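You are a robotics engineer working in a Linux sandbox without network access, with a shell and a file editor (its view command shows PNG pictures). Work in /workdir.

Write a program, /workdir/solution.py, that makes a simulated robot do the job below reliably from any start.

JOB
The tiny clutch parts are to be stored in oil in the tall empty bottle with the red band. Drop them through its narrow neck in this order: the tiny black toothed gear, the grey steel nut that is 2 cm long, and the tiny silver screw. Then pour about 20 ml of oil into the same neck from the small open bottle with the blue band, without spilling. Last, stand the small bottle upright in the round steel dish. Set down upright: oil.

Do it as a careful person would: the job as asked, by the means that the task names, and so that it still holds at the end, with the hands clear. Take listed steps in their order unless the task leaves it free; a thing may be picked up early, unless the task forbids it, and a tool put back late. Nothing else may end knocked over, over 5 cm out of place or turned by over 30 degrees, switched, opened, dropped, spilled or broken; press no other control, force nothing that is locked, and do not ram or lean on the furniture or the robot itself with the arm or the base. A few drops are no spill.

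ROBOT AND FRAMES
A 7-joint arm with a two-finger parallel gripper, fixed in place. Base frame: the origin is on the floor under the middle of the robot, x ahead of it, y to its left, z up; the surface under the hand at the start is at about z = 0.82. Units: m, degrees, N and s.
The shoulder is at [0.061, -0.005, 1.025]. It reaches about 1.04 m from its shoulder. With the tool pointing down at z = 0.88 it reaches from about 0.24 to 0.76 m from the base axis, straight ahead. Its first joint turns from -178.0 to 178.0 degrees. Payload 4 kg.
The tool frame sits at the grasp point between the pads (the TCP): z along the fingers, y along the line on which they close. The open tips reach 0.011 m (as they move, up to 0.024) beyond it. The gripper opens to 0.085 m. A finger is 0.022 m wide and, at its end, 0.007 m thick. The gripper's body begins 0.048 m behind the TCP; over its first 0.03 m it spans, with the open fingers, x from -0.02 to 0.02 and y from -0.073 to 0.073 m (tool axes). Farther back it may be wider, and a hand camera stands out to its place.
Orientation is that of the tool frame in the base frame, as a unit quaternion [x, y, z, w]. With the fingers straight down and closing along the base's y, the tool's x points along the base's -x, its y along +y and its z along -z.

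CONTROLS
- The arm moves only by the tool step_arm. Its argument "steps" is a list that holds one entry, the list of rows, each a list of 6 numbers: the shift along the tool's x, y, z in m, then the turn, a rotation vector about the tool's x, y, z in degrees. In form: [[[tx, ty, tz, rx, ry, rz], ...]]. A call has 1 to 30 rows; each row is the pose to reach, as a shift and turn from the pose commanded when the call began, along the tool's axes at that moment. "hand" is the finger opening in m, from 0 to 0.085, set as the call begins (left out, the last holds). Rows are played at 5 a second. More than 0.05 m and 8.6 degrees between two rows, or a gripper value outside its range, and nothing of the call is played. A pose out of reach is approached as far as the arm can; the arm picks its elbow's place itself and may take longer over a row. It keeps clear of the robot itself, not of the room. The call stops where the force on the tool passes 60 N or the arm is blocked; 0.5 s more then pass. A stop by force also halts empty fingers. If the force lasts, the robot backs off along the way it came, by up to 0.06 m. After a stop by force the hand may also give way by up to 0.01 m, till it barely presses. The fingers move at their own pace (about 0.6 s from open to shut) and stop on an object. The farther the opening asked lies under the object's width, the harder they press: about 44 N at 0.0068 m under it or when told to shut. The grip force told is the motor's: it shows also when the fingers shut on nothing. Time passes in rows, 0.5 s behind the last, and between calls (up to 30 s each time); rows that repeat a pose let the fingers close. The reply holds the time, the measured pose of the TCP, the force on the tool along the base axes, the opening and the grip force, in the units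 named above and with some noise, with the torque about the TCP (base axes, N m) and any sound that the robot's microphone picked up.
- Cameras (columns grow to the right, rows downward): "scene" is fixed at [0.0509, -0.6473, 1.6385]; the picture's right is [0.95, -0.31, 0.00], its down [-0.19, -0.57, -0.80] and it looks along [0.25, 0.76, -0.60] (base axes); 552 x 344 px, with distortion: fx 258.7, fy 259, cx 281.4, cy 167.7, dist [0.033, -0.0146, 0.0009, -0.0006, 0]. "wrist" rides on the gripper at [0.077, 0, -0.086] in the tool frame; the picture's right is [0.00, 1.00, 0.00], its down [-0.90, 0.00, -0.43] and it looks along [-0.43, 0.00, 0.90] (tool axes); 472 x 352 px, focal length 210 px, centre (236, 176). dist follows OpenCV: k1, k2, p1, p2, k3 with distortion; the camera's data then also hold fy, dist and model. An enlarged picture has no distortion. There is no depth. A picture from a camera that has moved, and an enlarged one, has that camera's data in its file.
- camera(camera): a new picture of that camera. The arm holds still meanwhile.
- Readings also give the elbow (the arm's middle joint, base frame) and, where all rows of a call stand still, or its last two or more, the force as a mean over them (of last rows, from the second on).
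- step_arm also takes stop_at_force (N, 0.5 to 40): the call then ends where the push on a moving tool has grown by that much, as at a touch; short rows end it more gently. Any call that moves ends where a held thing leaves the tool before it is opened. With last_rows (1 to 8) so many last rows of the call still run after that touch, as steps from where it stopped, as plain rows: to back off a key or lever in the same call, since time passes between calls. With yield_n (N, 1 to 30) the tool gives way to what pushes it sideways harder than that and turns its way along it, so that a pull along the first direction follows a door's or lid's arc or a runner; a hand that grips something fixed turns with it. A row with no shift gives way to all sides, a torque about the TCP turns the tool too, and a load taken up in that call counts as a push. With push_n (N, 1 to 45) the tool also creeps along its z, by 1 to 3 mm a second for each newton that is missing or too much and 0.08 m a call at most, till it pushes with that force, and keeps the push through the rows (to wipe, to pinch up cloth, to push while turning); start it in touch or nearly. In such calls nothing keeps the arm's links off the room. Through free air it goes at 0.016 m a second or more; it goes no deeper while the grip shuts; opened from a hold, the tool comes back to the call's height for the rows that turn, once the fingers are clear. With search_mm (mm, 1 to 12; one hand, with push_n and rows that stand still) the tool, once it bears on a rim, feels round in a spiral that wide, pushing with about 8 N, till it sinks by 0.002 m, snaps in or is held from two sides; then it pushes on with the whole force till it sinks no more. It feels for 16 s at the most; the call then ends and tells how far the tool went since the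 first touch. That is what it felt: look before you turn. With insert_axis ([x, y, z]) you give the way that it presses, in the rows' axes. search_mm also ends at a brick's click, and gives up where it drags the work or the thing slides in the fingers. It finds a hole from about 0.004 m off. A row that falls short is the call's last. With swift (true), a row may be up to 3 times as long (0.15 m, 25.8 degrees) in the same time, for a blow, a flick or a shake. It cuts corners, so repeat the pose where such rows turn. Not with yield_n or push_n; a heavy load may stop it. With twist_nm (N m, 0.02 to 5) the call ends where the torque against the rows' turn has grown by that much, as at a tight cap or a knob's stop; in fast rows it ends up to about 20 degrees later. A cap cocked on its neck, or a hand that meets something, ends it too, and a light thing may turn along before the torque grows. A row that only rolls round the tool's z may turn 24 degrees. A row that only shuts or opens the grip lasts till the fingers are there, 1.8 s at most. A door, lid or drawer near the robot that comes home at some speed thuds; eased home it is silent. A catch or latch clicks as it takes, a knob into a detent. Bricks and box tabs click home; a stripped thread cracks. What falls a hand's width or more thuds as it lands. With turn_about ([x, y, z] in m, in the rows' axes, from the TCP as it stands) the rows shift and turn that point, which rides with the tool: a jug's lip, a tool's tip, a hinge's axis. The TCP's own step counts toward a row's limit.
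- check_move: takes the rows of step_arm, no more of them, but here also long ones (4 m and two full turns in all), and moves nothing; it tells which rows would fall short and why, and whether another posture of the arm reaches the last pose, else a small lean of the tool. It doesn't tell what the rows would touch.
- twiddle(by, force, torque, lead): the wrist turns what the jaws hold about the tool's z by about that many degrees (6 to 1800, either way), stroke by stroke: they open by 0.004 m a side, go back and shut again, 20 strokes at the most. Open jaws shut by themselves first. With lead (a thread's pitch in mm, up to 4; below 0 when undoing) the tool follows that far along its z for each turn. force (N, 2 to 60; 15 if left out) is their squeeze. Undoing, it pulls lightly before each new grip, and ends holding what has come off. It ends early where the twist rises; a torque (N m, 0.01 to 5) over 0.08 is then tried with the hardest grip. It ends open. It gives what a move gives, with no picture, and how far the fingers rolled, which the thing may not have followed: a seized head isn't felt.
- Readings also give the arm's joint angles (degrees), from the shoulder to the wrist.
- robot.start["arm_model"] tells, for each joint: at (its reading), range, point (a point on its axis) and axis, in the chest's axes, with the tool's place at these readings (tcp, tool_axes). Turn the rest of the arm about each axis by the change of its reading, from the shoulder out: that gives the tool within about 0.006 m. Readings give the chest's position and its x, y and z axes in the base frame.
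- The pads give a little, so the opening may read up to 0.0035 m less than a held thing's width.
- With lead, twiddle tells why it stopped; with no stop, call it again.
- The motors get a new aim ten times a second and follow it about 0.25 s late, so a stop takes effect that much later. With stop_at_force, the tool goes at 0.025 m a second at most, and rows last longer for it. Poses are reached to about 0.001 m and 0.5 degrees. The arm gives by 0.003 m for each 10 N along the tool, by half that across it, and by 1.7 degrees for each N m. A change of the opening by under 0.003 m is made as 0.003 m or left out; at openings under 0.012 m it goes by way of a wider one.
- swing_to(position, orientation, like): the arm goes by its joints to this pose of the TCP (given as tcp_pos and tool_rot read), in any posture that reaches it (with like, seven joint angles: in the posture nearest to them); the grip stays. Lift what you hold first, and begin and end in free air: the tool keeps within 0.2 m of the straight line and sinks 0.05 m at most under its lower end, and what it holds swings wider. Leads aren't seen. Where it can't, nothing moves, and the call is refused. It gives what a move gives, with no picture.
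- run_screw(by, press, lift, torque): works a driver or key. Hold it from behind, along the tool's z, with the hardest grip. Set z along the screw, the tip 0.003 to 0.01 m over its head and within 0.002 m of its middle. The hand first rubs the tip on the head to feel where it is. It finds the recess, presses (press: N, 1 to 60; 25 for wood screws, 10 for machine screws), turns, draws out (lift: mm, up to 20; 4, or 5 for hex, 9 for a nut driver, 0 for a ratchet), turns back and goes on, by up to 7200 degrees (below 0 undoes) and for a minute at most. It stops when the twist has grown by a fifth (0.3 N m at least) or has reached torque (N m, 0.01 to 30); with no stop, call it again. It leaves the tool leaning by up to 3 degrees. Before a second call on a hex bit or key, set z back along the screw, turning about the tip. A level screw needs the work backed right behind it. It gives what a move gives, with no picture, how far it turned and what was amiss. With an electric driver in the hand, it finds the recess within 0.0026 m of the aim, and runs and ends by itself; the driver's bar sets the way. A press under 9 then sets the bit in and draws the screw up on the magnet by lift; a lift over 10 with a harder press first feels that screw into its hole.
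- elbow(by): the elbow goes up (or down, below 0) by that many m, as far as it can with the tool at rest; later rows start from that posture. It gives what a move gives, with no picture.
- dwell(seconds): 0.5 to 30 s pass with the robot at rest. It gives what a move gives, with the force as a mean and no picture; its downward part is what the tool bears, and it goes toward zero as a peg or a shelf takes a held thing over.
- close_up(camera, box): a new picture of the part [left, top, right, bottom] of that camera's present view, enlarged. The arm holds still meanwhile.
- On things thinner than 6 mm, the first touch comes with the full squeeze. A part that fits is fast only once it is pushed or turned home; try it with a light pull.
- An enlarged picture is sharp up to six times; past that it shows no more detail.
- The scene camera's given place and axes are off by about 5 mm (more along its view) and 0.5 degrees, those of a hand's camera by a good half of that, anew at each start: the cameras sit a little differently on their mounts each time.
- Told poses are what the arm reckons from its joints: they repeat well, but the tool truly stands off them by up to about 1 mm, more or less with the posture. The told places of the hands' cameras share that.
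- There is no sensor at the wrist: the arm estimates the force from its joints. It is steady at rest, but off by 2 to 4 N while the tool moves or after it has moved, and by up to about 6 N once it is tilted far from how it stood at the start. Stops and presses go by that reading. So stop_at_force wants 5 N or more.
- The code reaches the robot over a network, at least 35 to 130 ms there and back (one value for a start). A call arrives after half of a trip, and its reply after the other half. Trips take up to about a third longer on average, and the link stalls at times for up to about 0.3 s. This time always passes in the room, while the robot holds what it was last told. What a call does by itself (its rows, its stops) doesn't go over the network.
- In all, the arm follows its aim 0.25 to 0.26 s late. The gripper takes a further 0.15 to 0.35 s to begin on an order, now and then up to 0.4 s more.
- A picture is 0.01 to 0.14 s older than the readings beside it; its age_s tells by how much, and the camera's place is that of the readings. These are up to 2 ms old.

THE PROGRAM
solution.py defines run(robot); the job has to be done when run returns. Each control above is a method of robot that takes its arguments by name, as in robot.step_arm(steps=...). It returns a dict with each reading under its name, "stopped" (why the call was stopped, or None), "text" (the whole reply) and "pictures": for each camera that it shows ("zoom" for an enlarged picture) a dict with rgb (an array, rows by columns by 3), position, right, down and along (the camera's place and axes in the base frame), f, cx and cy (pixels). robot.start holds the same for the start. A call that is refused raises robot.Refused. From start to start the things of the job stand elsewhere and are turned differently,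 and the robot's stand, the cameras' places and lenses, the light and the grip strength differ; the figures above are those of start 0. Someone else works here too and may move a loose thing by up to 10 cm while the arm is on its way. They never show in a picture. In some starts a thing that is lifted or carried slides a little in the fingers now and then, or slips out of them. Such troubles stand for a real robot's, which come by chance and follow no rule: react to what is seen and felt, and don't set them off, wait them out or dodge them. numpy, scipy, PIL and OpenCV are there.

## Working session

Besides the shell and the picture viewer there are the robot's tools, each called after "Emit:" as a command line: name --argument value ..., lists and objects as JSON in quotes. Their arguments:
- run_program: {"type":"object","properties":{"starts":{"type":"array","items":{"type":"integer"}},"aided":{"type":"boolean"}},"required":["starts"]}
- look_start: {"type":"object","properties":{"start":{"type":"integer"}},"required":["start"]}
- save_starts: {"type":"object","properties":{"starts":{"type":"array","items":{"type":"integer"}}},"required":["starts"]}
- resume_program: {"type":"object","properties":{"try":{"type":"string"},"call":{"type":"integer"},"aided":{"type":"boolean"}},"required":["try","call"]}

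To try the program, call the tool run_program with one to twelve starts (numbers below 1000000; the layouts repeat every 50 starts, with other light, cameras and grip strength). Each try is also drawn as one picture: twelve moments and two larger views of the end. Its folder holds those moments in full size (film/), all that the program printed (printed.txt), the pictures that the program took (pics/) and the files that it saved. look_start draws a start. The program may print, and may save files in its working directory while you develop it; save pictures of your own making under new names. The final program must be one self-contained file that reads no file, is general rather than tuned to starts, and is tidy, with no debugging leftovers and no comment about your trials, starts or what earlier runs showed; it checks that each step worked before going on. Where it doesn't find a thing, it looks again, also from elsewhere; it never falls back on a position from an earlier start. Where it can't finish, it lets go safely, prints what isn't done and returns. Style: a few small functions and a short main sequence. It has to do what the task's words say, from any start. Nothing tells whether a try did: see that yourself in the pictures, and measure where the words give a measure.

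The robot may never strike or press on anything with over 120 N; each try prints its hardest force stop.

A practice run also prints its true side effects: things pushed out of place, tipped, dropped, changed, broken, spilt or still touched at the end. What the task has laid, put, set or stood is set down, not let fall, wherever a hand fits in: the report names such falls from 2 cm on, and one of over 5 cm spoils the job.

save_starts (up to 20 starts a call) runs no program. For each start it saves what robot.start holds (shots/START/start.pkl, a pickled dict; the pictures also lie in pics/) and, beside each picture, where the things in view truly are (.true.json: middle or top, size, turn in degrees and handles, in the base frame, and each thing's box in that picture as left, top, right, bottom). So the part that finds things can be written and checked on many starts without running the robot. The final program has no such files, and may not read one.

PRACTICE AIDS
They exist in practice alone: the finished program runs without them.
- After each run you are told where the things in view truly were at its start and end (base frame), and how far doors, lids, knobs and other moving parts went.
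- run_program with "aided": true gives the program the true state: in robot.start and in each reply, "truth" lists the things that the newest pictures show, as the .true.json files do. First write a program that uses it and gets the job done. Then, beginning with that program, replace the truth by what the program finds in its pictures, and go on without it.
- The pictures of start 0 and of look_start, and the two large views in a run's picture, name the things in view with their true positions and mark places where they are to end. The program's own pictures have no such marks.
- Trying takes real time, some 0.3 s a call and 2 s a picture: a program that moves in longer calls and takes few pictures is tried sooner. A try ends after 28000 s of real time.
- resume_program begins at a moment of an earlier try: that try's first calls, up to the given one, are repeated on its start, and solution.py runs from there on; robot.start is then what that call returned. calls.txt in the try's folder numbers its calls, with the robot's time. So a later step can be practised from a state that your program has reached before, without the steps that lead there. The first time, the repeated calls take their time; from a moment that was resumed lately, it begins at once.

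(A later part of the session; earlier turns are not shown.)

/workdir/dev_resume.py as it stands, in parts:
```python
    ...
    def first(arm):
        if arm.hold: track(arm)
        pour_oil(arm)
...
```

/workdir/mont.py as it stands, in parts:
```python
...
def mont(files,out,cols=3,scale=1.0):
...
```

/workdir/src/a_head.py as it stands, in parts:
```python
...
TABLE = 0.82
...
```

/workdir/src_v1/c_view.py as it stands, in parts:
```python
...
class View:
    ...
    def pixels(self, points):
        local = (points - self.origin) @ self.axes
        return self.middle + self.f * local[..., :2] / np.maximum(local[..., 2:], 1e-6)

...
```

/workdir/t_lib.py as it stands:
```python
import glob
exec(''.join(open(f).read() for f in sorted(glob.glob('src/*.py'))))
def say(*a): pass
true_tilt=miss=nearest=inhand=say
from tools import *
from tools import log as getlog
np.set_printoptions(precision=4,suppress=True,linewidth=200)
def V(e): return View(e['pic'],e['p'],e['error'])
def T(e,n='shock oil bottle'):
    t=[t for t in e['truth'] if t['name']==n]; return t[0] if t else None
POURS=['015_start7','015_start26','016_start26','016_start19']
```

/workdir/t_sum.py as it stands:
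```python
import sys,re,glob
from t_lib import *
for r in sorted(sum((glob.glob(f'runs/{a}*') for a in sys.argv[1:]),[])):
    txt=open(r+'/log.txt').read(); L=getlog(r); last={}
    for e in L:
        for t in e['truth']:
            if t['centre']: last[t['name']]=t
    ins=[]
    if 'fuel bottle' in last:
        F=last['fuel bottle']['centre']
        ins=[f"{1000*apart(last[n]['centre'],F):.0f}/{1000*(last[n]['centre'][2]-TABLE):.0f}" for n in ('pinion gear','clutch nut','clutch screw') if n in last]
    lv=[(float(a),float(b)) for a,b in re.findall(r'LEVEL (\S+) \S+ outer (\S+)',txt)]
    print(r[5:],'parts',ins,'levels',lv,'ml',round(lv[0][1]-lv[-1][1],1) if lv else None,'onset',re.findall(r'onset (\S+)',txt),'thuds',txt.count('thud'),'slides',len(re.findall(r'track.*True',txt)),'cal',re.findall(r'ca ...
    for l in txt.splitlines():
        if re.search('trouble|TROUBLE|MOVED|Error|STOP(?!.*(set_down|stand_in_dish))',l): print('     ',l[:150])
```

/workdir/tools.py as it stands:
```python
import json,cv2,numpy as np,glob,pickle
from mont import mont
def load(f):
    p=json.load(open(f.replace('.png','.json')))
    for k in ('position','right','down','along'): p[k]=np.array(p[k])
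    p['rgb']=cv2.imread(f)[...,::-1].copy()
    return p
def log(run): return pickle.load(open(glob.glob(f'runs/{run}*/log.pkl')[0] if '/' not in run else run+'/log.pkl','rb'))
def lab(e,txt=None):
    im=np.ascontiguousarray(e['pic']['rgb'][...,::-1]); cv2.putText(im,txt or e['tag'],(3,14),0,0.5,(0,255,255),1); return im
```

Emit:
run_program --starts '[35,36,40,85,86,90]' --aided true

```text
start 35: the program ran to its end; ended at 493 s after 349 calls; force stops 0; side effects: none; picture: runs/042_start35/film.png
truly, at the start (base frame, m): fuel bottle middle [0.537, 0.168, 0.904], turned 129.0 degrees; shock oil bottle middle [0.358, 0.393, 0.864], turned 16.0 degrees; steel parts dish middle [0.598, -0.287, 0.832], turned 78.0 degrees; front foam wheel middle [0.666, 0.273, 0.85], turned -57.0 degrees
truly, at the end (base frame, m): fuel bottle middle [0.537, 0.167, 0.904], turned 129.0 degrees; shock oil bottle middle [0.597, -0.289, 0.868], turned -65.0 degrees; steel parts dish middle [0.598, -0.287, 0.832], turned 78.0 degrees; nitro engine middle [0.752, -0.087, 0.865], turned -110.0 degrees; bench scale tare button middle [0.744, -0.42, 0.839], slid to -0.0 (shut 0.0, open 0.002); bench scale middle [0.83, -0.365, 0.829], turned -90.0 degrees; shop rag middle [0.712, -0.567, 0.823], its own corners [[0.608, -0.469, 0.823], [0.613, -0.666, 0.823], [0.811, -0.662, 0.824], [0.806, -0.465, 0.823]], 100% lying open
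truly, parts that move: front belt pulley turns from 0 (shut) to 360 (open) degrees: 1.4 at the start, 1.4 to 1.4 on the way, 1.4 at the end; front left suspension arm turns from 0 (shut) to 4 (open) degrees: -0 at the start, -0 to -0 on the way, -0 at the end; tank lid turns from 0 (shut) to 85 (open) degrees: -0 at the start, -0 to -0 on the way, -0 at the end; rear belt pulley turns from 0 (shut) to 360 (open) degrees: 1.9 at the start, 1.9 to 1.9 on the way, 1.9 at the end; rear left suspension arm turns from 0 (shut) to 4 (open) degrees: -0 at the start, -0 to -0 on the way, -0 at the end; bench scale tare button slides from 0 (shut) to 2 (open) mm: -0 at the start, -0 to -0 on the way, -0 at the end; front right suspension arm turns from 0 (shut) to 4 (open) degrees: -0 at the start, -0 to -0 on the way, -0 at the end; front left steering knuckle turns from -18 (shut) to 18 (open) degrees: -0 at the start, -0 to -0 on the way, -0 at the end

start 36: the program ran to its end; ended at 396 s after 304 calls; force stops 0; side effects: none; picture: runs/042_start36/film.png
truly, at the start (base frame, m): fuel bottle middle [0.339, 0.148, 0.904], turned -48.0 degrees; shock oil bottle middle [0.384, 0.007, 0.864], turned 139.0 degrees; steel parts dish middle [0.549, -0.17, 0.832], turned 140.0 degrees
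truly, at the end (base frame, m): fuel bottle middle [0.339, 0.148, 0.904], turned -48.0 degrees; shock oil bottle middle [0.55, -0.169, 0.868], turned 109.0 degrees; steel parts dish middle [0.549, -0.17, 0.832], turned 140.0 degrees; nitro engine middle [0.702, -0.137, 0.865], turned -110.0 degrees; clutch shoe middle [0.667, 0.046, 0.822], turned -51.0 degrees; thrust ring middle [0.692, 0.034, 0.821], turned -90.0 degrees; cup washer middle [0.683, 0.051, 0.821], turned -90.0 degrees; clutch shoe middle [0.669, 0.073, 0.822], turned -54.0 degrees; rear foam wheel middle [0.759, 0.004, 0.85], turned -57.0 degrees; clutch bell middle [0.722, 0.058, 0.833], turned -90.0 degrees; flywheel middle [0.695, 0.097, 0.826], turned -54.0 degrees; rear belt pulley middle [0.767, 0.058, 0.852], turned to 1.9 degrees (shut 0.0, open 360.0); rear left suspension arm middle [0.783, 0.021, 0.839], turned to -0.0 degrees (shut 0.0, open 4.0); exhaust coupler middle [0.667, 0.15, 0.833], turned -90.0 degrees; exhaust coupler middle [0.655, 0.165, 0.833], turned -90.0 degrees; battery box lid middle [0.717, 0.161, 0.86], turned -57.0 degrees
truly, parts that move: front left suspension arm turns from 0 (shut) to 4 (open) degrees: -0 at the start, -0 to -0 on the way, -0 at the end; front belt pulley turns from 0 (shut) to 360 (open) degrees: 1.4 at the start, 1.4 to 1.4 on the way, 1.4 at the end; tank lid turns from 0 (shut) to 85 (open) degrees: -0 at the start, -0 to -0 on the way, -0 at the end; rear belt pulley turns from 0 (shut) to 360 (open) degrees: 1.9 at the start, 1.9 to 1.9 on the way, 1.9 at the end; rear left suspension arm turns from 0 (shut) to 4 (open) degrees: -0 at the start, -0 to -0 on the way, -0 at the end; brake lever turns from 0 (shut) to 25 (open) degrees: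 -0 at the start, -0 to -0 on the way, -0 at the end; front left steering knuckle turns from -18 (shut) to 18 (open) degrees: -0 at the start, -0 to -0 on the way, -0 at the end; front left tie rod turns from -20 (shut) to 20 (open) degrees: 0 at the start, 0 to 0 on the way, 0 at the end

start 40: the program ran to its end; ended at 397 s after 275 calls; force stops 0; side effects: none; picture: runs/042_start40/film.png
truly, at the start (base frame, m): fuel bottle middle [0.333, 0.001, 0.904], turned 151.0 degrees; clutch nut middle [0.619, 0.154, 0.83], turned -80.0 degrees; shock oil bottle middle [0.391, 0.444, 0.864], turned -26.0 degrees; steel parts dish middle [0.525, -0.233, 0.832], turned 84.0 degrees
truly, at the end (base frame, m): fuel bottle middle [0.333, 0.001, 0.904], turned 151.0 degrees; shock oil bottle middle [0.525, -0.233, 0.868], turned -97.0 degrees; steel parts dish middle [0.525, -0.233, 0.832], turned 84.0 degrees; nitro engine middle [0.652, -0.087, 0.865], turned -110.0 degrees; bench scale middle [0.73, -0.365, 0.829], turned -90.0 degrees; clutch shoe middle [0.617, 0.096, 0.822], turned -51.0 degrees; thrust ring middle [0.642, 0.084, 0.821], turned -90.0 degrees; rear foam wheel middle [0.709, 0.054, 0.85], turned -57.0 degrees; clutch shoe middle [0.619, 0.122, 0.822], turned -54.0 degrees; clutch bell middle [0.672, 0.108, 0.833], turned -90.0 degrees; rear left suspension arm middle [0.733, 0.071, 0.839], turned to -0.0 degrees (shut 0.0, open 4.0); rear belt pulley middle [0.717, 0.107, 0.852], turned to 1.9 degrees (shut 0.0, open 360.0)
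truly, parts that move: front left steering knuckle turns from -18 (shut) to 18 (open) degrees: -0 at the start, -0 to -0 on the way, -0 at the end; front belt pulley turns from 0 (shut) to 360 (open) degrees: 1.4 at the start, 1.4 to 1.4 on the way, 1.4 at the end; front left tie rod turns from -20 (shut) to 20 (open) degrees: 0 at the start, 0 to 0 on the way, 0 at the end; front left suspension arm turns from 0 (shut) to 4 (open) degrees: -0 at the start, -0 to -0 on the way, -0 at the end; rear belt pulley turns from 0 (shut) to 360 (open) degrees: 1.9 at the start, 1.9 to 1.9 on the way, 1.9 at the end; rear left suspension arm turns from 0 (shut) to 4 (open) degrees: -0 at the start, -0 to -0 on the way, -0 at the end; brake lever turns from 0 (shut) to 25 (open) degrees: -0 at the start, -0 to -0 on the way, -0 at the end; sanding arm turns from 0 (shut) to 18 (open) degrees: -0 at the start, -0 to -0 on the way, -0 at the end

start 85: the program ran to its end; ended at 456 s after 338 calls; force stops 0; side effects: none; picture: runs/042_start85/film.png
truly, at the start (base frame, m): fuel bottle middle [0.537, 0.168, 0.904], turned 129.0 degrees; shock oil bottle middle [0.358, 0.393, 0.864], turned 16.0 degrees; steel parts dish middle [0.598, -0.287, 0.832], turned 78.0 degrees
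truly, at the end (base frame, m): fuel bottle middle [0.537, 0.168, 0.904], turned 129.0 degrees; shock oil bottle middle [0.6, -0.285, 0.868], turned -67.0 degrees; steel parts dish middle [0.598, -0.287, 0.832], turned 78.0 degrees; nitro engine middle [0.752, -0.087, 0.865], turned -110.0 degrees; bench scale tare button middle [0.744, -0.42, 0.839], slid to -0.0 (shut 0.0, open 0.002); bench scale middle [0.83, -0.365, 0.829], turned -90.0 degrees
truly, parts that move: rear belt pulley turns from 0 (shut) to 360 (open) degrees: 1.9 at the start, 1.9 to 1.9 on the way, 1.9 at the end; rear left suspension arm turns from 0 (shut) to 4 (open) degrees: -0 at the start, -0 to -0 on the way, -0 at the end; front belt pulley turns from 0 (shut) to 360 (open) degrees: 1.4 at the start, 1.4 to 1.4 on the way, 1.4 at the end; front left tie rod turns from -20 (shut) to 20 (open) degrees: 0 at the start, 0 to 0 on the way, 0 at the end; front left suspension arm turns from 0 (shut) to 4 (open) degrees: -0 at the start, -0 to -0 on the way, -0 at the end; tank lid turns from 0 (shut) to 85 (open) degrees: -0 at the start, -0 to -0 on the way, -0 at the end; bench scale tare button slides from 0 (shut) to 2 (open) mm: -0 at the start, -0 to -0 on the way, -0 at the end; front right suspension arm turns from 0 (shut) to 4 (open) degrees: -0 at the start, -0 to -0 on the way, -0 at the end

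start 86: the program ran to its end; ended at 608 s after 417 calls; force stops 0; side effects: none; picture: runs/042_start86/film.png
truly, at the start (base frame, m): fuel bottle middle [0.339, 0.148, 0.904], turned -48.0 degrees; clutch nut middle [0.669, 0.104, 0.83], turned -80.0 degrees; shock oil bottle middle [0.384, 0.007, 0.864], turned 139.0 degrees; steel parts dish middle [0.549, -0.17, 0.832], turned 140.0 degrees
truly, at the end (base frame, m): fuel bottle middle [0.339, 0.148, 0.904], turned -48.0 degrees; shock oil bottle middle [0.548, -0.172, 0.868], turned 111.0 degrees; steel parts dish middle [0.549, -0.17, 0.832], turned 140.0 degrees; nitro engine middle [0.702, -0.137, 0.865], turned -110.0 degrees; clutch shoe middle [0.667, 0.046, 0.822], turned -51.0 degrees; thrust ring middle [0.692, 0.034, 0.821], turned -90.0 degrees; cup washer middle [0.683, 0.051, 0.821], turned -90.0 degrees; clutch shoe middle [0.669, 0.072, 0.822], turned -54.0 degrees; rear foam wheel middle [0.755, 0.011, 0.85], turned -57.0 degrees; clutch bell middle [0.722, 0.058, 0.833], turned -90.0 degrees; flywheel middle [0.695, 0.096, 0.826], turned -54.0 degrees; rear belt pulley middle [0.763, 0.064, 0.852], turned to -22.8 degrees (shut 0.0, open 360.0); rear left suspension arm middle [0.779, 0.028, 0.839], turned to -0.0 degrees (shut 0.0, open 4.0); exhaust coupler middle [0.681, 0.133, 0.833], turned -90.0 degrees; exhaust coupler middle [0.667, 0.15, 0.833], turned -90.0 degrees; exhaust coupler middle [0.655, 0.165, 0.833], turned -90.0 degrees
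truly, parts that move: front left suspension arm turns from 0 (shut) to 4 (open) degrees: -0 at the start, -0 to -0 on the way, -0 at the end; front left tie rod turns from -20 (shut) to 20 (open) degrees: 0 at the start, -1.5 to 0 on the way, -1.5 at the end; front belt pulley turns from 0 (shut) to 360 (open) degrees: 1.4 at the start, -16.7 to 8.6 on the way, -16.7 at the end; rear belt pulley turns from 0 (shut) to 360 (open) degrees: 1.9 at the start, -22.8 to 1.9 on the way, -22.8 at the end; rear left suspension arm turns from 0 (shut) to 4 (open) degrees: -0 at the start, -0 to -0 on the way, -0 at the end; tank lid turns from 0 (shut) to 85 (open) degrees: -0 at the start, -0 to -0 on the way, -0 at the end; front left steering knuckle turns from -18 (shut) to 18 (open) degrees: -0 at the start, -0 to 1.5 on the way, 1.5 at the end; front left axle turns from 0 (shut) to 360 (open) degrees: -1 at the start, -6.3 to 12.1 on the way, 12.1 at the end

start 90: the program ran to its end; ended at 396 s after 289 calls; force stops 0; side effects: none; picture: runs/042_start90/film.png
truly, at the start (base frame, m): fuel bottle middle [0.333, 0.001, 0.904], turned 151.0 degrees; shock oil bottle middle [0.391, 0.444, 0.864], turned -26.0 degrees; steel parts dish middle [0.525, -0.233, 0.832], turned 84.0 degrees; front foam wheel middle [0.566, 0.273, 0.85], turned -57.0 degrees
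truly, at the end (base frame, m): fuel bottle middle [0.333, 0.001, 0.904], turned 151.0 degrees; shock oil bottle middle [0.526, -0.232, 0.868], turned -106.0 degrees; steel parts dish middle [0.525, -0.233, 0.832], turned 84.0 degrees; nitro engine middle [0.652, -0.087, 0.865], turned -110.0 degrees; bench scale tare button middle [0.644, -0.42, 0.839], slid to -0.0 (shut 0.0, open 0.002); bench scale middle [0.73, -0.365, 0.829], turned -90.0 degrees; clutch shoe middle [0.617, 0.096, 0.822], turned -51.0 degrees; rear foam wheel middle [0.709, 0.054, 0.85], turned -57.0 degrees; clutch shoe middle [0.619, 0.122, 0.822], turned -54.0 degrees
truly, parts that move: front belt pulley turns from 0 (shut) to 360 (open) degrees: 1.4 at the start, 1.4 to 1.4 on the way, 1.4 at the end; rear belt pulley turns from 0 (shut) to 360 (open) degrees: 1.9 at the start, 1.9 to 1.9 on the way, 1.9 at the end; front left suspension arm turns from 0 (shut) to 4 (open) degrees: -0 at the start, -0 to -0 on the way, -0 at the end; rear left suspension arm turns from 0 (shut) to 4 (open) degrees: -0 at the start, -0 to -0 on the way, -0 at the end; tank lid turns from 0 (shut) to 85 (open) degrees: -0 at the start, -0 to -0 on the way, -0 at the end; brake lever turns from 0 (shut) to 25 (open) degrees: -0 at the start, -0 to -0 on the way, -0 at the end; sanding arm turns from 0 (shut) to 18 (open) degrees: -0 at the start, -0 to -0 on the way, -0 at the end; bench scale tare button slides from 0 (shut) to 2 (open) mm: -0 at the start, -0 to -0 on the way, -0 at the end
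```

```bash
cd /workdir && python t_sum.py 042 | sed "s/levels \[\] ml None//" | cut -c1-200; python t_check.py 042 2>&1 | sed 's/np.float64//g' | cut -c1-200; grep -h -A2 "pinch" runs/042_start35/log.txt | cut -c1-150; grep -h "  set\|gripped bottle\|  side" runs/042_*/log.txt | cut -c1-100
```

```text
042_start35 parts ['1/8', '20/8', '17/6']  onset ['76'] thuds 2 slides 0 cal ['0.1263 6'] end 349 492.5
        trouble the screw was not caught
        MOVED 200 clutch screw [0.63, 0.166, 0.822] [0.637, 0.169, 0.822]
042_start36 parts ['16/8', '16/8', '20/6']  onset ['84'] thuds 4 slides 0 cal ['0.1324 6'] end 304 395.9
        STOP 91 play<travel<drop<store_part stopped in row 13: the held thing left the tool; the commanded pose is [0.4427, 0.1541, 1.0567]
        trouble what the fingers held slipped out
        MOVED 93 clutch nut [0.669, 0.105, 0.83] [0.472, 0.154, 0.83]
        MOVED 121 pinion gear [0.338, 0.149, 0.828] [0.327, 0.158, 0.828]
        STOP 152 play<pick<store_part<attempt stopped in row 21: the force on the tool changed by as much as was ask [0.5799, 0.1173, 0.8455]
042_start40 parts ['0/8', '17/8', '2/15']  onset ['74'] thuds 3 slides 2 cal ['0.09482 6'] end 275 397.3
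042_start85 parts ['0/8', '1/23', '15/6']  onset ['80'] thuds 3 slides 0 cal ['0.09591 6'] end 338 455.8
        MOVED 135 clutch nut [0.719, 0.154, 0.83] [0.628, 0.189, 0.83]
042_start86 parts ['1/8', '25/8', '146/2']  onset ['82'] thuds 4 slides 3 cal ['0.1147 6'] end 417 607.8
        STOP 61 play<travel<drop<store_part stopped in row 11: the held thing left the tool; the commanded pose is [0.4719, 0.1451, 1.0572]
        trouble what the fingers held slipped out
        MOVED 63 pinion gear [0.654, 0.089, 0.824] [0.553, 0.095, 0.824]
        trouble the screw was not caught
        MOVED 165 clutch screw [0.58, 0.116, 0.822] [0.625, 0.171, 0.822]
        trouble the screw was not caught
        STOP 193 play<pick<store_part<attempt stopped in row 5: the held thing left the tool; the commanded pose is  [0.6256, 0.1712, 0.8781]
        trouble what the fingers held slipped out
        MOVED 196 clutch screw [0.625, 0.171, 0.822] [0.629, 0.177, 0.822]
        STOP 207 play<pick<store_part<attempt stopped in row 18: the force on the tool changed by as much as was ask [0.6257, 0.1727, 0.8591]
        trouble the screw was not caught
        STOP 222 play<pick<store_part<attempt stopped in row 21: the force on the tool changed by as much as was ask [0.6282, 0.177, 0.8543]
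        trouble the screw was not caught
      TROUBLE the oil bottle does not stay in the hand as it was taken
        STOP 379 play<let_go<attempt stopped in row 4: the force on the tool changed by as much as was aske [0.3905, 0.02, 0.858]
042_start90 parts ['1/8', '19/8', '18/6']  onset ['82'] thuds 3 slides 0 cal ['0.1467 6'] end 289 396.3
042_start35 before [((49.8), 0.048), ((50.0), 0.05), ((49.5), 0.049), ((49.8), 0.05)] after [((31.0), 0.052), ((33.8), 0.052)] ML 18.7
042_start36 before [((39.8), 0.043), ((39.5), 0.045), ((39.5), 0.043), ((38.8), 0.042)] after [((18.3), 0.049), ((17.5), 0.05)] ML 21.9
042_start40 before [((50.5), 0.049), ((50.8), 0.05), ((50.0), 0.049), ((50.3), 0.049)] after [((34.5), 0.045), ((35.0), 0.045)] ML 15.8
042_start85 before [((44.5), 0.042), ((44.8), 0.044), ((45.0), 0.044), ((44.3), 0.044)] after [((23.0), 0.045), ((23.8), 0.045)] ML 21.5
042_start86 before [((40.0), 0.041), ((41.0), 0.039), ((41.0), 0.04), ((39.8), 0.038)] after [((21.8), 0.038), ((19.5), 0.05), ((19.0), 0.049)] ML 20.9
042_start90 before [((41.0), 0.046), ((41.0), 0.047), ((41.0), 0.046), ((40.8), 0.046)] after [((20.0), 0.05), ((20.3), 0.05)] ML 20.9
mean 19.958041666666663 sd 2.108839977415836
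  pinch -11.54 90 0.006 0.0012 0.06728
  down -0.5 [-3.0, -1.1, 2.4]
  gripped gear 0.0084 31.7 [ 0.0758 -0.0261 -0.4   ] [-3.0, -1.1, 2.4]
--
  pinch 4.055 90 0.004 0.0006591 0.08044
  down -0.1 [-1.4, -0.4, 2.6]
  gripped nut 0.0084 31.6 [0.0729 0.5841 0.    ] [-1.4, -0.4, 2.8]
--
  pinch -67.38 97 -0.002 0.007793 0.009055
  down 1.138 [-1.6, 0.0, 1.5]
  gripped screw 0 25.3 [ 1.5416 -0.7846  2.8383] [-1.3, -0.5, 3.9]
--
  pinch -60.39 90 0 0.007132 0.00984
  down 1 [-2.5, -1.2, 2.7]
  gripped screw 0.0053 28.9 [-0.2043  0.2897  1.    ] [-1.8, -0.9, 1.8]
  side 0.04861 55
  gripped bottle 0.0376 32
  side 0.3759 55
  side 0.3759 55
  side 0.3759 55
  set [ 0.2652 -0.1477 -0.223 ] stopped in row 8: the force on the tool changed by as much as was as
  side 0.07767 65
  gripped bottle 0.0367 20
  side 0.2812 55
  side 0.2812 55
  side 0.2812 55
  set [ 0.6178 -1.07    0.498 ] stopped in row 7: the force on the tool changed by as much as was as
  side 0.3413 -55
  gripped bottle 0.0377 23.9
  side 0.09642 -55
  side 0.09394 -55
  side 0.09394 -55
  set [-0.4771 -0.3888  0.5177] stopped in row 7: the force on the tool changed by as much as was as
  side 0.2155 -55
  gripped bottle 0.0368 44
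  side 0.1291 -55
  side 0.1291 -55
  side 0.1291 -55
  set [ 0.4617 -0.1204  0.5701] stopped in row 7: the force on the tool changed by as much as was as
  side 0.07718 65
  gripped bottle 0.0368 31.1
  side 0.2824 55
  side 0.0776 65
  gripped bottle 0.0364 30.7
  side 0.2816 55
  side 0.2811 55
  side 0.2811 55
  set [ 0.2616 -0.1626  0.0649] stopped in row 7: the force on the tool changed by as much as was as
  side 0.3403 -55
  gripped bottle 0.0377 41.6
  side 0.09613 -55
  side 0.09613 -55
  side 0.09613 -55
  set [-0.4238  0.1191 -0.2708] stopped in row 7: the force on the tool changed by as much as was as
```

```bash
cd /workdir; awk '/STEP drop in the screw/{f=1} /STEP pour/{c++} f&&c<1' runs/042_start86/log.txt | grep -v "sight" | cut -c1-170 | head -70; echo; grep -A200 "gripped bottle" runs/042_start40/log.txt | grep -v "sight" | cut -c1-140 | awk '/track/{print} /onset|blue/{printf "%s ",$0}' | cut -c1-150 | head -48
```

```text
STEP drop in the screw 219.4
  blob screw [0.6923 0.0344] 11.2 11 [2.13 0.01 0.4 ] False thrust ring 0.5
  blob screw [0.5798 0.1176] 9 5.8 [1.66 0.03 1.04] True clutch screw 1.6
  pinch 89.55 90 0 0.008159 0.1452
  down 0.9 [1.4, 0.3, 4.1]
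  gripped screw 0 24.9 [0.0617 0.4884 0.5   ] [1.8, 0.6, 2.9]
  trouble the screw was not caught
  MOVED 165 clutch screw [0.58, 0.116, 0.822] [0.625, 0.171, 0.822]
  blob screw [0.6261 0.1707] 9.1 6.2 [1.48 0.06 1.11] True clutch screw 1.1
  pinch -32.42 90 0 0.007011 0.1915
  down 3.6 [0.4, -1.3, 7.4]
  gripped screw 0.0148 0.1 [ 1.8142 -1.8805  3.6   ] [0.4, -1.3, 7.4]
  trouble the screw was not caught
  blob screw [0.6258 0.1704] 9.1 5.4 [1.57 0.06 1.08] True clutch screw 1.0
  pinch -33.97 90 0 0.006953 0.1917
  down 2.5 [1.3, -2.2, 4.2]
  gripped screw 0.0052 28.1 [ 0.556  -0.6498  0.8   ] [1.4, 0.3, 3.3]
  STOP 193 play<pick<store_part<attempt stopped in row 5: the held thing left the tool; the commanded pose is  [0.6256, 0.1712, 0.8781]
  trouble what the fingers held slipped out
  MOVED 196 clutch screw [0.625, 0.171, 0.822] [0.629, 0.177, 0.822]
  blob screw [0.6298 0.1785] 8.8 5.2 [2.07 0.04 1.01] True clutch screw 1.7
  pinch 35.36 90 0.006 0.0009591 0.1892
  STOP 207 play<pick<store_part<attempt stopped in row 18: the force on the tool changed by as much as was ask [0.6257, 0.1727, 0.8591]
  down 15.9 [1.4, -2.5, 4.2]
  gripped screw 0.0144 0.1 [ 0.7868 -2.2937 15.9   ] [1.4, -2.5, 4.2]
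  trouble the screw was not caught
  blob screw [0.6299 0.1784] 8.9 5.4 [2.02 0.03 1.02] True clutch screw 1.7
  pinch 20.5 90 0.002 0.003059 0.1915
  STOP 222 play<pick<store_part<attempt stopped in row 21: the force on the tool changed by as much as was ask [0.6282, 0.177, 0.8543]
  down 11.1 [0.1, -1.0, 2.9]
  gripped screw 0.0148 0 [ 0.1531 -0.6966 11.1   ] [0.1, -1.0, 2.9]
  trouble the screw was not caught
  blob screw [0.6299 0.1784] 8.9 5.6 [2.04 0.03 1.02] True clutch screw 1.6
  pinch 94.61 90 -0.006 0.0027 0.1948
  down 1.2 [0.4, 0.3, 4.2]
  gripped screw 0.0048 27.8 [-0.4113 -0.0566  1.    ] [0.9, 0.1, 4.6]
  drop 0.0048 clutch screw off neck [11.  5. 95.]
  heard 246 thud

  track 90 [-0.7567 -0.087  -1.0967] [ 33.4673  -0.2881 -29.7276] 40.5 True tilt -0.1922 0
  track 90 [-0.0784  0.1048 -0.1055] [ 33.4673  -0.2881 -29.7276] 40.5 False tilt -0.5528 1
  track 90 [ 0.0085 -0.2121 -0.0871] [ 33.4673  -0.2881 -29.7276] 40.5 False tilt -0.5612 1
  track 90 [ 0.0596  0.1547 -0.1622] [ 33.4673  -0.2881 -29.7276] 40.5 False tilt -0.3334 0
  track 90 [ 0.0358 -0.0433 -0.0993] [ 33.4673  -0.2881 -29.7276] 40.5 False tilt 0.2212 1
  track 90 [-0.0282 -0.0073 -0.0967] [ 33.4673  -0.2881 -29.7276] 40.5 False tilt 19.82 20
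  track 90 [-0.0584  0.1433 -0.0615] [ 33.4673  -0.2881 -29.7276] 40.5 False tilt 39.91 40
  track 90 [-0.0713  0.1938  0.0268] [ 33.4673  -0.2881 -29.7276] 40.5 False tilt 52.01 52
  track 90 [-0.1013  0.1164  0.0783] [ 33.4673  -0.2881 -29.7276] 40.5 False tilt 61.94 62
    blue 0.7166   track 90 [-0.1302  0.2155  0.0586] [ 33.4673  -0.2881 -29.7276] 40.5 False tilt 63.07 63
    blue 0.7059   track 90 [0.1271 0.1338 0.4505] [ 33.4673  -0.2881 -29.7276] 40.5 False tilt 63.65 64
    blue 0.692   track 90 [0.078  0.1231 0.4081] [ 33.4673  -0.2881 -29.7276] 40.5 False tilt 65.28 66
    blue 0.6772   track 90 [0.098  0.197  0.4215] [ 33.4673  -0.2881 -29.7276] 40.5 False tilt 66.18 67
    blue 0.6732   track 90 [0.1139 0.3093 0.4495] [ 33.4673  -0.2881 -29.7276] 40.5 False tilt 66.59 67
    blue 0.675   track 90 [0.0991 0.1848 0.4103] [ 33.4673  -0.2881 -29.7276] 40.5 False tilt 68 69
    blue 0.6631   track 90 [0.0769 0.2378 0.4153] [ 33.4673  -0.2881 -29.7276] 40.5 False tilt 69.14 70
    blue 0.6495   track 90 [0.1175 0.0528 0.4717] [ 33.4673  -0.2881 -29.7276] 40.5 False tilt 70.15 71
    blue 0.6474   track 90 [0.0649 0.2415 0.406 ] [ 33.4673  -0.2881 -29.7276] 40.5 False tilt 71.1 72
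    blue 0.6308   track 90 [0.0627 0.2689 0.4183] [ 33.4673  -0.2881 -29.7276] 40.5 False tilt 71.78 72
    blue 0.6247   track 90 [0.0408 0.1636 0.401 ] [ 33.4673  -0.2881 -29.7276] 40.5 False tilt 73.11 74
    blue 0.6275   track 90 [0.0226 0.2636 0.3656] [ 33.4673  -0.2881 -29.7276] 40.5 False tilt 74.28 75
    blue 0.1129   onset 74 86.96   track 90 [0.085  0.1908 0.4457] [ 33.4673  -0.2881 -29.7276] 40.5 False tilt 74.86 76
  track 90 [0.0837 0.1553 0.4042] [ 33.4673  -0.2881 -29.7276] 40.5 False tilt 76.02 77
  track 75 [0.106  0.3514 0.4259] [ 33.4673  -0.2881 -29.7276] 40.5 False tilt 76.67 77
  track 72 [0.0818 0.2582 0.3974] [ 33.4673  -0.2881 -29.7276] 40.5 False tilt 78.1 79
  track 69 [0.0934 0.1699 0.3925] [ 33.4673  -0.2881 -29.7276] 40.5 False tilt 79.19 80
  track 69 [0.168  0.2281 0.4505] [ 33.4673  -0.2881 -29.7276] 40.5 False tilt 79.88 81
  track 69 [0.1338 0.2465 0.4067] [ 33.4673  -0.2881 -29.7276] 40.5 False tilt 81.06 82
  track 70 [0.1275 0.1951 0.4557] [ 33.4673  -0.2881 -29.7276] 40.5 False tilt 81.71 82
  track 68 [0.1585 0.223  0.4666] [ 33.4673  -0.2881 -29.7276] 40.5 False tilt 83.06 84
  track 69 [0.0968 0.3035 0.4451] [ 33.4673  -0.2881 -29.7276] 40.5 False tilt 84.26 85
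  track 69 [0.1501 0.1852 0.5122] [ 33.4673  -0.2881 -29.7276] 40.5 False tilt 84.85 86
  track 68 [0.0619 0.325  0.4473] [ 33.4673  -0.2881 -29.7276] 40.5 False tilt 86.14 87
  track 69 [0.0557 0.2228 0.4345] [ 33.4673  -0.2881 -29.7276] 40.5 False tilt 86.81 87
  track 70 [0.09   0.2027 0.4794] [ 33.4673  -0.2881 -29.7276] 40.5 False tilt 86.73 87
  track 70 [0.1473 0.2363 0.5254] [ 33.4673  -0.2881 -29.7276] 40.5 False tilt 87.36 88
  track 72 [0.0637 0.3058 0.4697] [ 33.4673  -0.2881 -29.7276] 40.5 False tilt 87.23 88
  track 74 [0.0385 0.271  0.4459] [ 33.4673  -0.2881 -29.7276] 40.5 False tilt 86.83 87
  track 90 [0.3128 0.2618 0.9008] [ 33.4673  -0.2881 -29.7276] 40.5 False tilt 75.76 77
  track 90 [0.283  0.2789 0.8589] [ 33.4673  -0.2881 -29.7276] 40.5 False tilt 75.85 77
    blue 0.618   track 90 [-2.9888  0.2745  0.8985] [ 30.7028   0.0376 -29.0586] 38.5 True tilt 2.044 2
  track 90 [-0.0552  0.2164  0.1052] [ 30.7028   0.0376 -29.0586] 38.5 False tilt -0.1183 0
```

```bash
cd /workdir && cat > t_stats.py <<'E'
import glob,re,sys,numpy as np,collections
runs=[r for r in sorted(glob.glob('runs/*')) if r[5:8] in sys.argv[1:]]
off=collections.defaultdict(list); first=collections.Counter()
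for r in runs:
    try: t=open(r+'/log.txt').read()
    except: continue
    for m in re.finditer(r'drop (\S+) \w+ (\w+) off neck \[(.*?)\]',t):
        v=np.array(m[3].split(),float); off[m[2]].append((round(float(np.hypot(*v[:2])),1),int(v[2]),r[5:]))
    for part in ('gear','nut','screw'):
        s=t.split('STEP drop in the '+part)
        if len(s)<2: continue
        s=s[1].split('STEP')[0]; ev=re.findall(r'trouble (.*)|(drop) 0',s); ev=[(a or b)[-14:] for a,b in ev]
        first[part,ev[0] if ev else None]+=1
        if part=='screw' and len(ev)>1: print(r[5:],ev,re.findall(r'MOVED \d+ clutch screw (.*)',s)[:1])
print(first)
for k,v in off.items():
    d=np.array([x[0] for x in v]); print(k,len(v),'pct',np.percentile(d,[50,90,100]),'z',np.percentile([x[1] for x in v],[0,50,90,100]),sorted(v)[::-1][:7])
E
python t_stats.py 019 020 022 024 027 029 031 032 042
```

```text
019_start8 ['was not caught', 'ld slipped out', 'drop'] ['[0.579, 0.065, 0.822] [0.554, 0.105, 0.822]']
022_start19 ['ld slipped out', 'drop'] ['[0.53, 0.116, 0.822] [0.541, 0.017, 0.822]']
022_start4 ['ld slipped out', 'drop'] ['[0.63, 0.116, 0.822] [0.506, 0.056, 0.822]']
022_start9 ['ld slipped out', 'drop'] []
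024_start20 ['was not caught', 'drop'] ['[0.63, 0.116, 0.822] [0.63, 0.12, 0.822]']
024_start21 ['was not caught', 'was not caught', 'drop'] []
024_start23 ['was not caught', 'drop'] []
024_start52 ['was not caught', 'drop'] []
031_start113 ['was not caught', 'drop'] []
031_start2 ['ld slipped out', 'was not caught', 'drop'] ['[0.58, 0.166, 0.822] [0.553, -0.036, 0.822]']
032_start121 ['ld slipped out', 'ld slipped out', 'drop'] ['[0.63, 0.116, 0.822] [0.627, 0.122, 0.822]']
032_start128 ['ld slipped out', 'drop'] ['[0.58, 0.166, 0.822] [0.591, 0.172, 0.822]']
032_start2 ['ld slipped out', 'was not caught', 'bove the screw', 'bove the screw', 'bove the screw', 'drop'] ['[0.58, 0.166, 0.822] [0.556, -0.079, 0.822]']
042_start35 ['was not caught', 'drop'] ['[0.63, 0.166, 0.822] [0.637, 0.169, 0.822]']
042_start86 ['was not caught', 'was not caught', 'ld slipped out', 'was not caught', 'was not caught', 'drop'] ['[0.58, 0.116, 0.822] [0.625, 0.171, 0.822]']
Counter({('gear', 'drop'): 68, ('nut', 'drop'): 68, ('screw', 'drop'): 56, ('screw', 'was not caught'): 8, ('screw', 'ld slipped out'): 7, ('nut', 'ld slipped out'): 3, ('gear', 'ld slipped out'): 3, ('gear', 'was not caught'): 1, ('nut', 'was not caught'): 1})
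gear 71 pct [1.  1.4 2. ] z [87. 90. 91. 92.] [(2.0, 90, '031_start113'), (2.0, 89, '020_start15'), (1.4, 91, '020_start8'), (1.4, 90, '042_start36'), (1.4, 90, '031_start5'), (1.4, 90, '022_start19'), (1.4, 90, '020_start3')]
nut 74 pct [1.  1.4 5.4] z [88. 93. 93. 94.] [(5.4, 92, '032_start121'), (5.4, 88, '029_start110'), (5.0, 88, '029_start108'), (2.2, 93, '027_start7'), (2.0, 93, '031_start117'), (1.4, 93, '032_start128'), (1.4, 93, '031_start23')]
screw 71 pct [ 1.   3.2 12.1] z [ 87.  91.  95. 117.] [(12.1, 95, '042_start86'), (6.3, 94, '027_start0'), (4.1, 92, '042_start35'), (4.0, 107, '031_start113'), (3.6, 91, '024_start21'), (3.2, 110, '027_start7'), (3.2, 103, '020_start8')]
```

```bash
cd /workdir && python - <<'E'
from t_lib import *
ims=[]
for r in ('042_start86','042_start40','042_start36','042_start85'):
    L=getlog('runs/'+r)
    D=[e for e in L if e['tag'].startswith('drop<')]
    ims+=[lab(e,r[4:]+' '+str(e['n'])) for e in D[-3:]]
mont(ims,'m.png',3,0.9)
E
```

```text
(no output)
```

View /workdir/m.png

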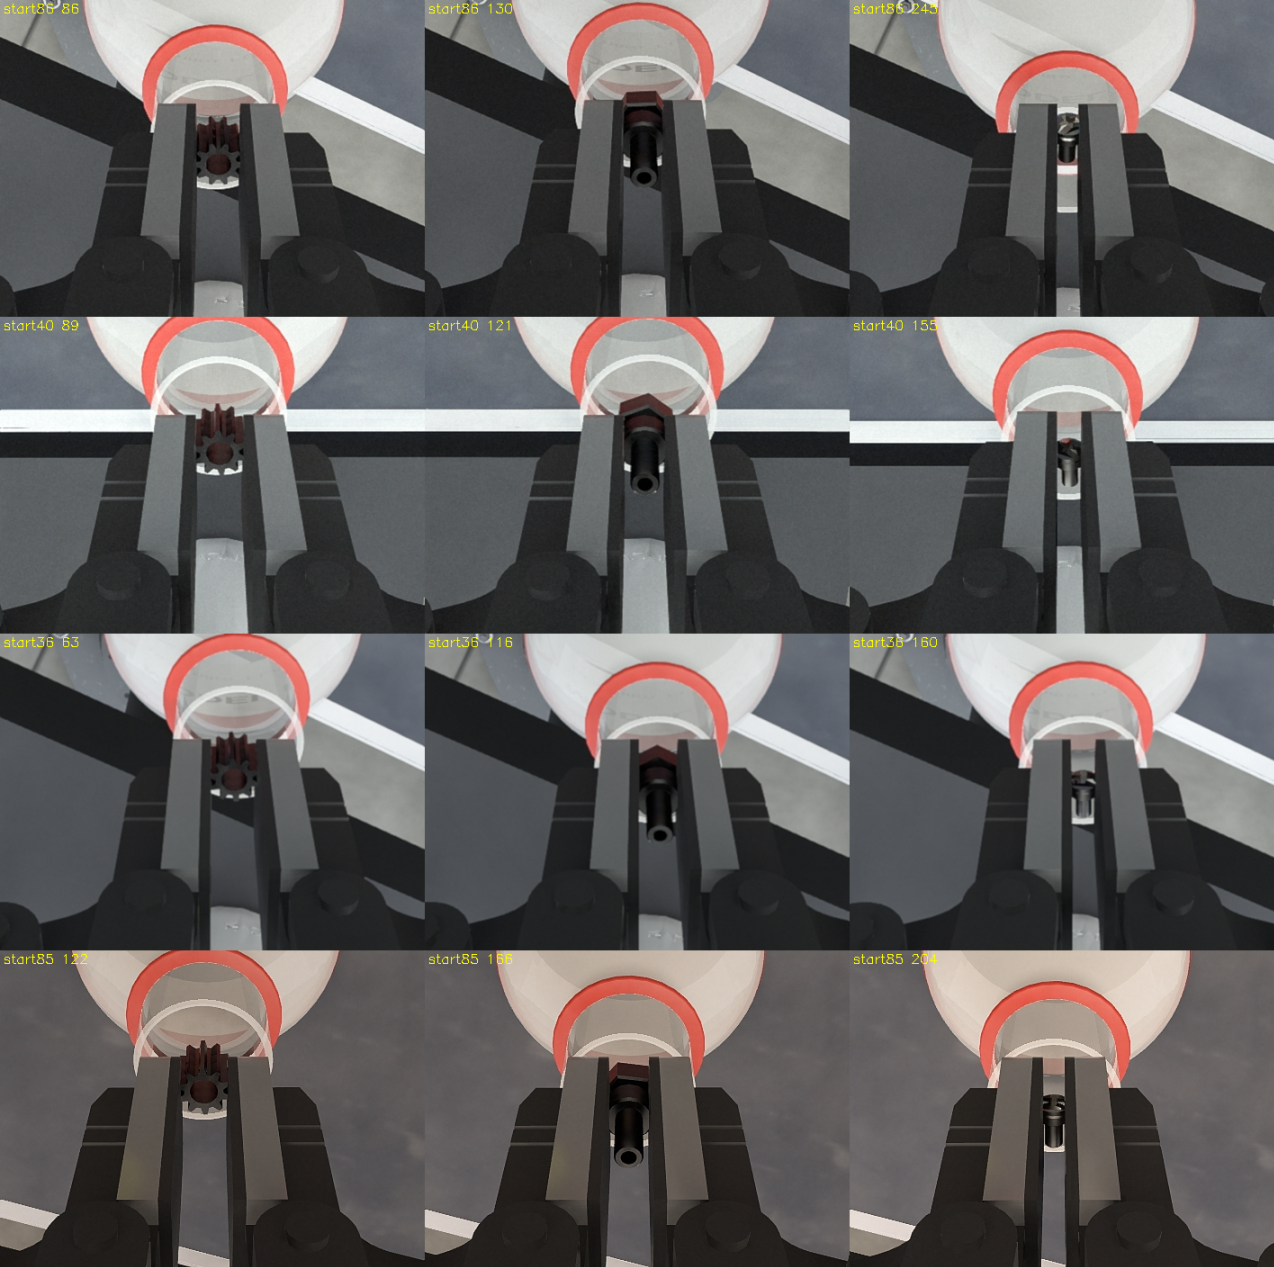

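```bash
cd /workdir && grep -H "blob .* True" runs/0[23-4][0-9]_*/log.txt | awk -F: '{print $1, $2}' | grep -v "blob gear.*pinion gear\|blob nut.*clutch nut\|blob screw.*clutch screw" | cut -c6-150 | head -20; python - <<'E'
from t_lib import *
ims=[]
for r in ('042_start86','042_start40','042_start36','042_start85','042_start35'):
    L=getlog('runs/'+r)
    ds=[i for i,e in enumerate(L) if e['tag'].startswith('drop<')]
    F=np.array([t for e in L for t in e['truth'] if t['name']=='fuel bottle'][-1]['centre'])
    for i in ds[-3:]:
        e=L[i+1]; v=V(e); c=v.pixels(np.r_[F[:2],TABLE+0.005]).astype(int)
        im=cv2.getRectSubPix(np.ascontiguousarray(e['pic']['rgb'][...,::-1]),(150,120),tuple(map(float,c)))
        im=cv2.resize(im,None,fx=2.6,fy=2.6,interpolation=cv2.INTER_CUBIC); cv2.putText(im,r[4:]+' '+str(e['n']),(3,14),0,0.5,(0,255,255),1); ims.append(im)
mont(ims[:12],'m.png',3,1)
E
```

```text
024_start21/log.txt   blob screw [0.7234 0.2604] 10.8 3 [2.01 0.12 1.06] True front left suspension arm 30.3
024_start21/log.txt   blob screw [0.735  0.2218] 9.4 2.9 [1.27 0.01 1.  ] True front left tie rod 15.5
024_start21/log.txt   blob screw [0.7858 0.2435] 7.8 6.3 [1.3  0.02 0.98] True front right tie rod 19.6
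024_start21/log.txt   blob screw [0.8315 0.2304] 9.3 3.4 [1.41 0.13 1.01] True body mount 24.4
024_start28/log.txt   blob nut [0.6572 0.2819] 23.7 13.1 [0.71 0.22 1.01] True front left suspension arm 8.8
024_start28/log.txt   blob nut [0.6543 0.2888] 24 13 [0.56 0.07 1.32] True front left suspension arm 2.3
024_start28/log.txt   blob nut [0.7299 0.3282] 23.3 12.8 [0.98 0.09 1.12] True front right suspension arm 9.2
024_start28/log.txt   blob nut [0.727  0.3323] 22.9 11.7 [0.83 0.05 0.95] True front right suspension arm 4.2
024_start28/log.txt   blob nut [0.6576 0.2823] 23.8 13 [0.75 0.21 1.01] True front left suspension arm 7.3
024_start28/log.txt   blob nut [0.6547 0.2886] 24 12.8 [0.56 0.06 1.31] True front left suspension arm 1.8
024_start28/log.txt   blob nut [0.7305 0.328 ] 23.1 12.7 [0.96 0.08 1.07] True front right suspension arm 9.7
024_start28/log.txt   blob nut [0.7272 0.3321] 23.1 11.7 [0.83 0.05 0.93] True front right suspension arm 4.5
024_start28/log.txt   blob nut [0.6574 0.2823] 23.7 13.1 [0.72 0.17 1.01] True front left suspension arm 8.0
024_start28/log.txt   blob nut [ 0.4927 -0.108 ] 25.2 8.1 [1.13 0.11 0.98] True steel parts dish 54.6
024_start28/log.txt   blob nut [0.6571 0.2818] 23.8 13 [0.72 0.16 0.99] True front left suspension arm 8.3
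024_start28/log.txt   blob nut [0.7308 0.3296] 23.3 12.8 [0.95 0.07 1.06] True front right suspension arm 8.6
024_start28/log.txt   blob nut [0.7302 0.3281] 23.3 12.7 [0.97 0.07 1.06] True front right suspension arm 9.4
024_start28/log.txt   blob nut [0.7288 0.3319] 23.5 12.3 [0.93 0.11 0.98] True front right suspension arm 5.6
024_start28/log.txt   blob nut [0.7271 0.3336] 23.5 11.6 [0.77 0.05 0.96] True front right suspension arm 3.2
028_start50/log.txt   blob screw [0.2055 0.0592] 9 5.3 [1.62  nan 0.66] True clutch nut 202.6
```

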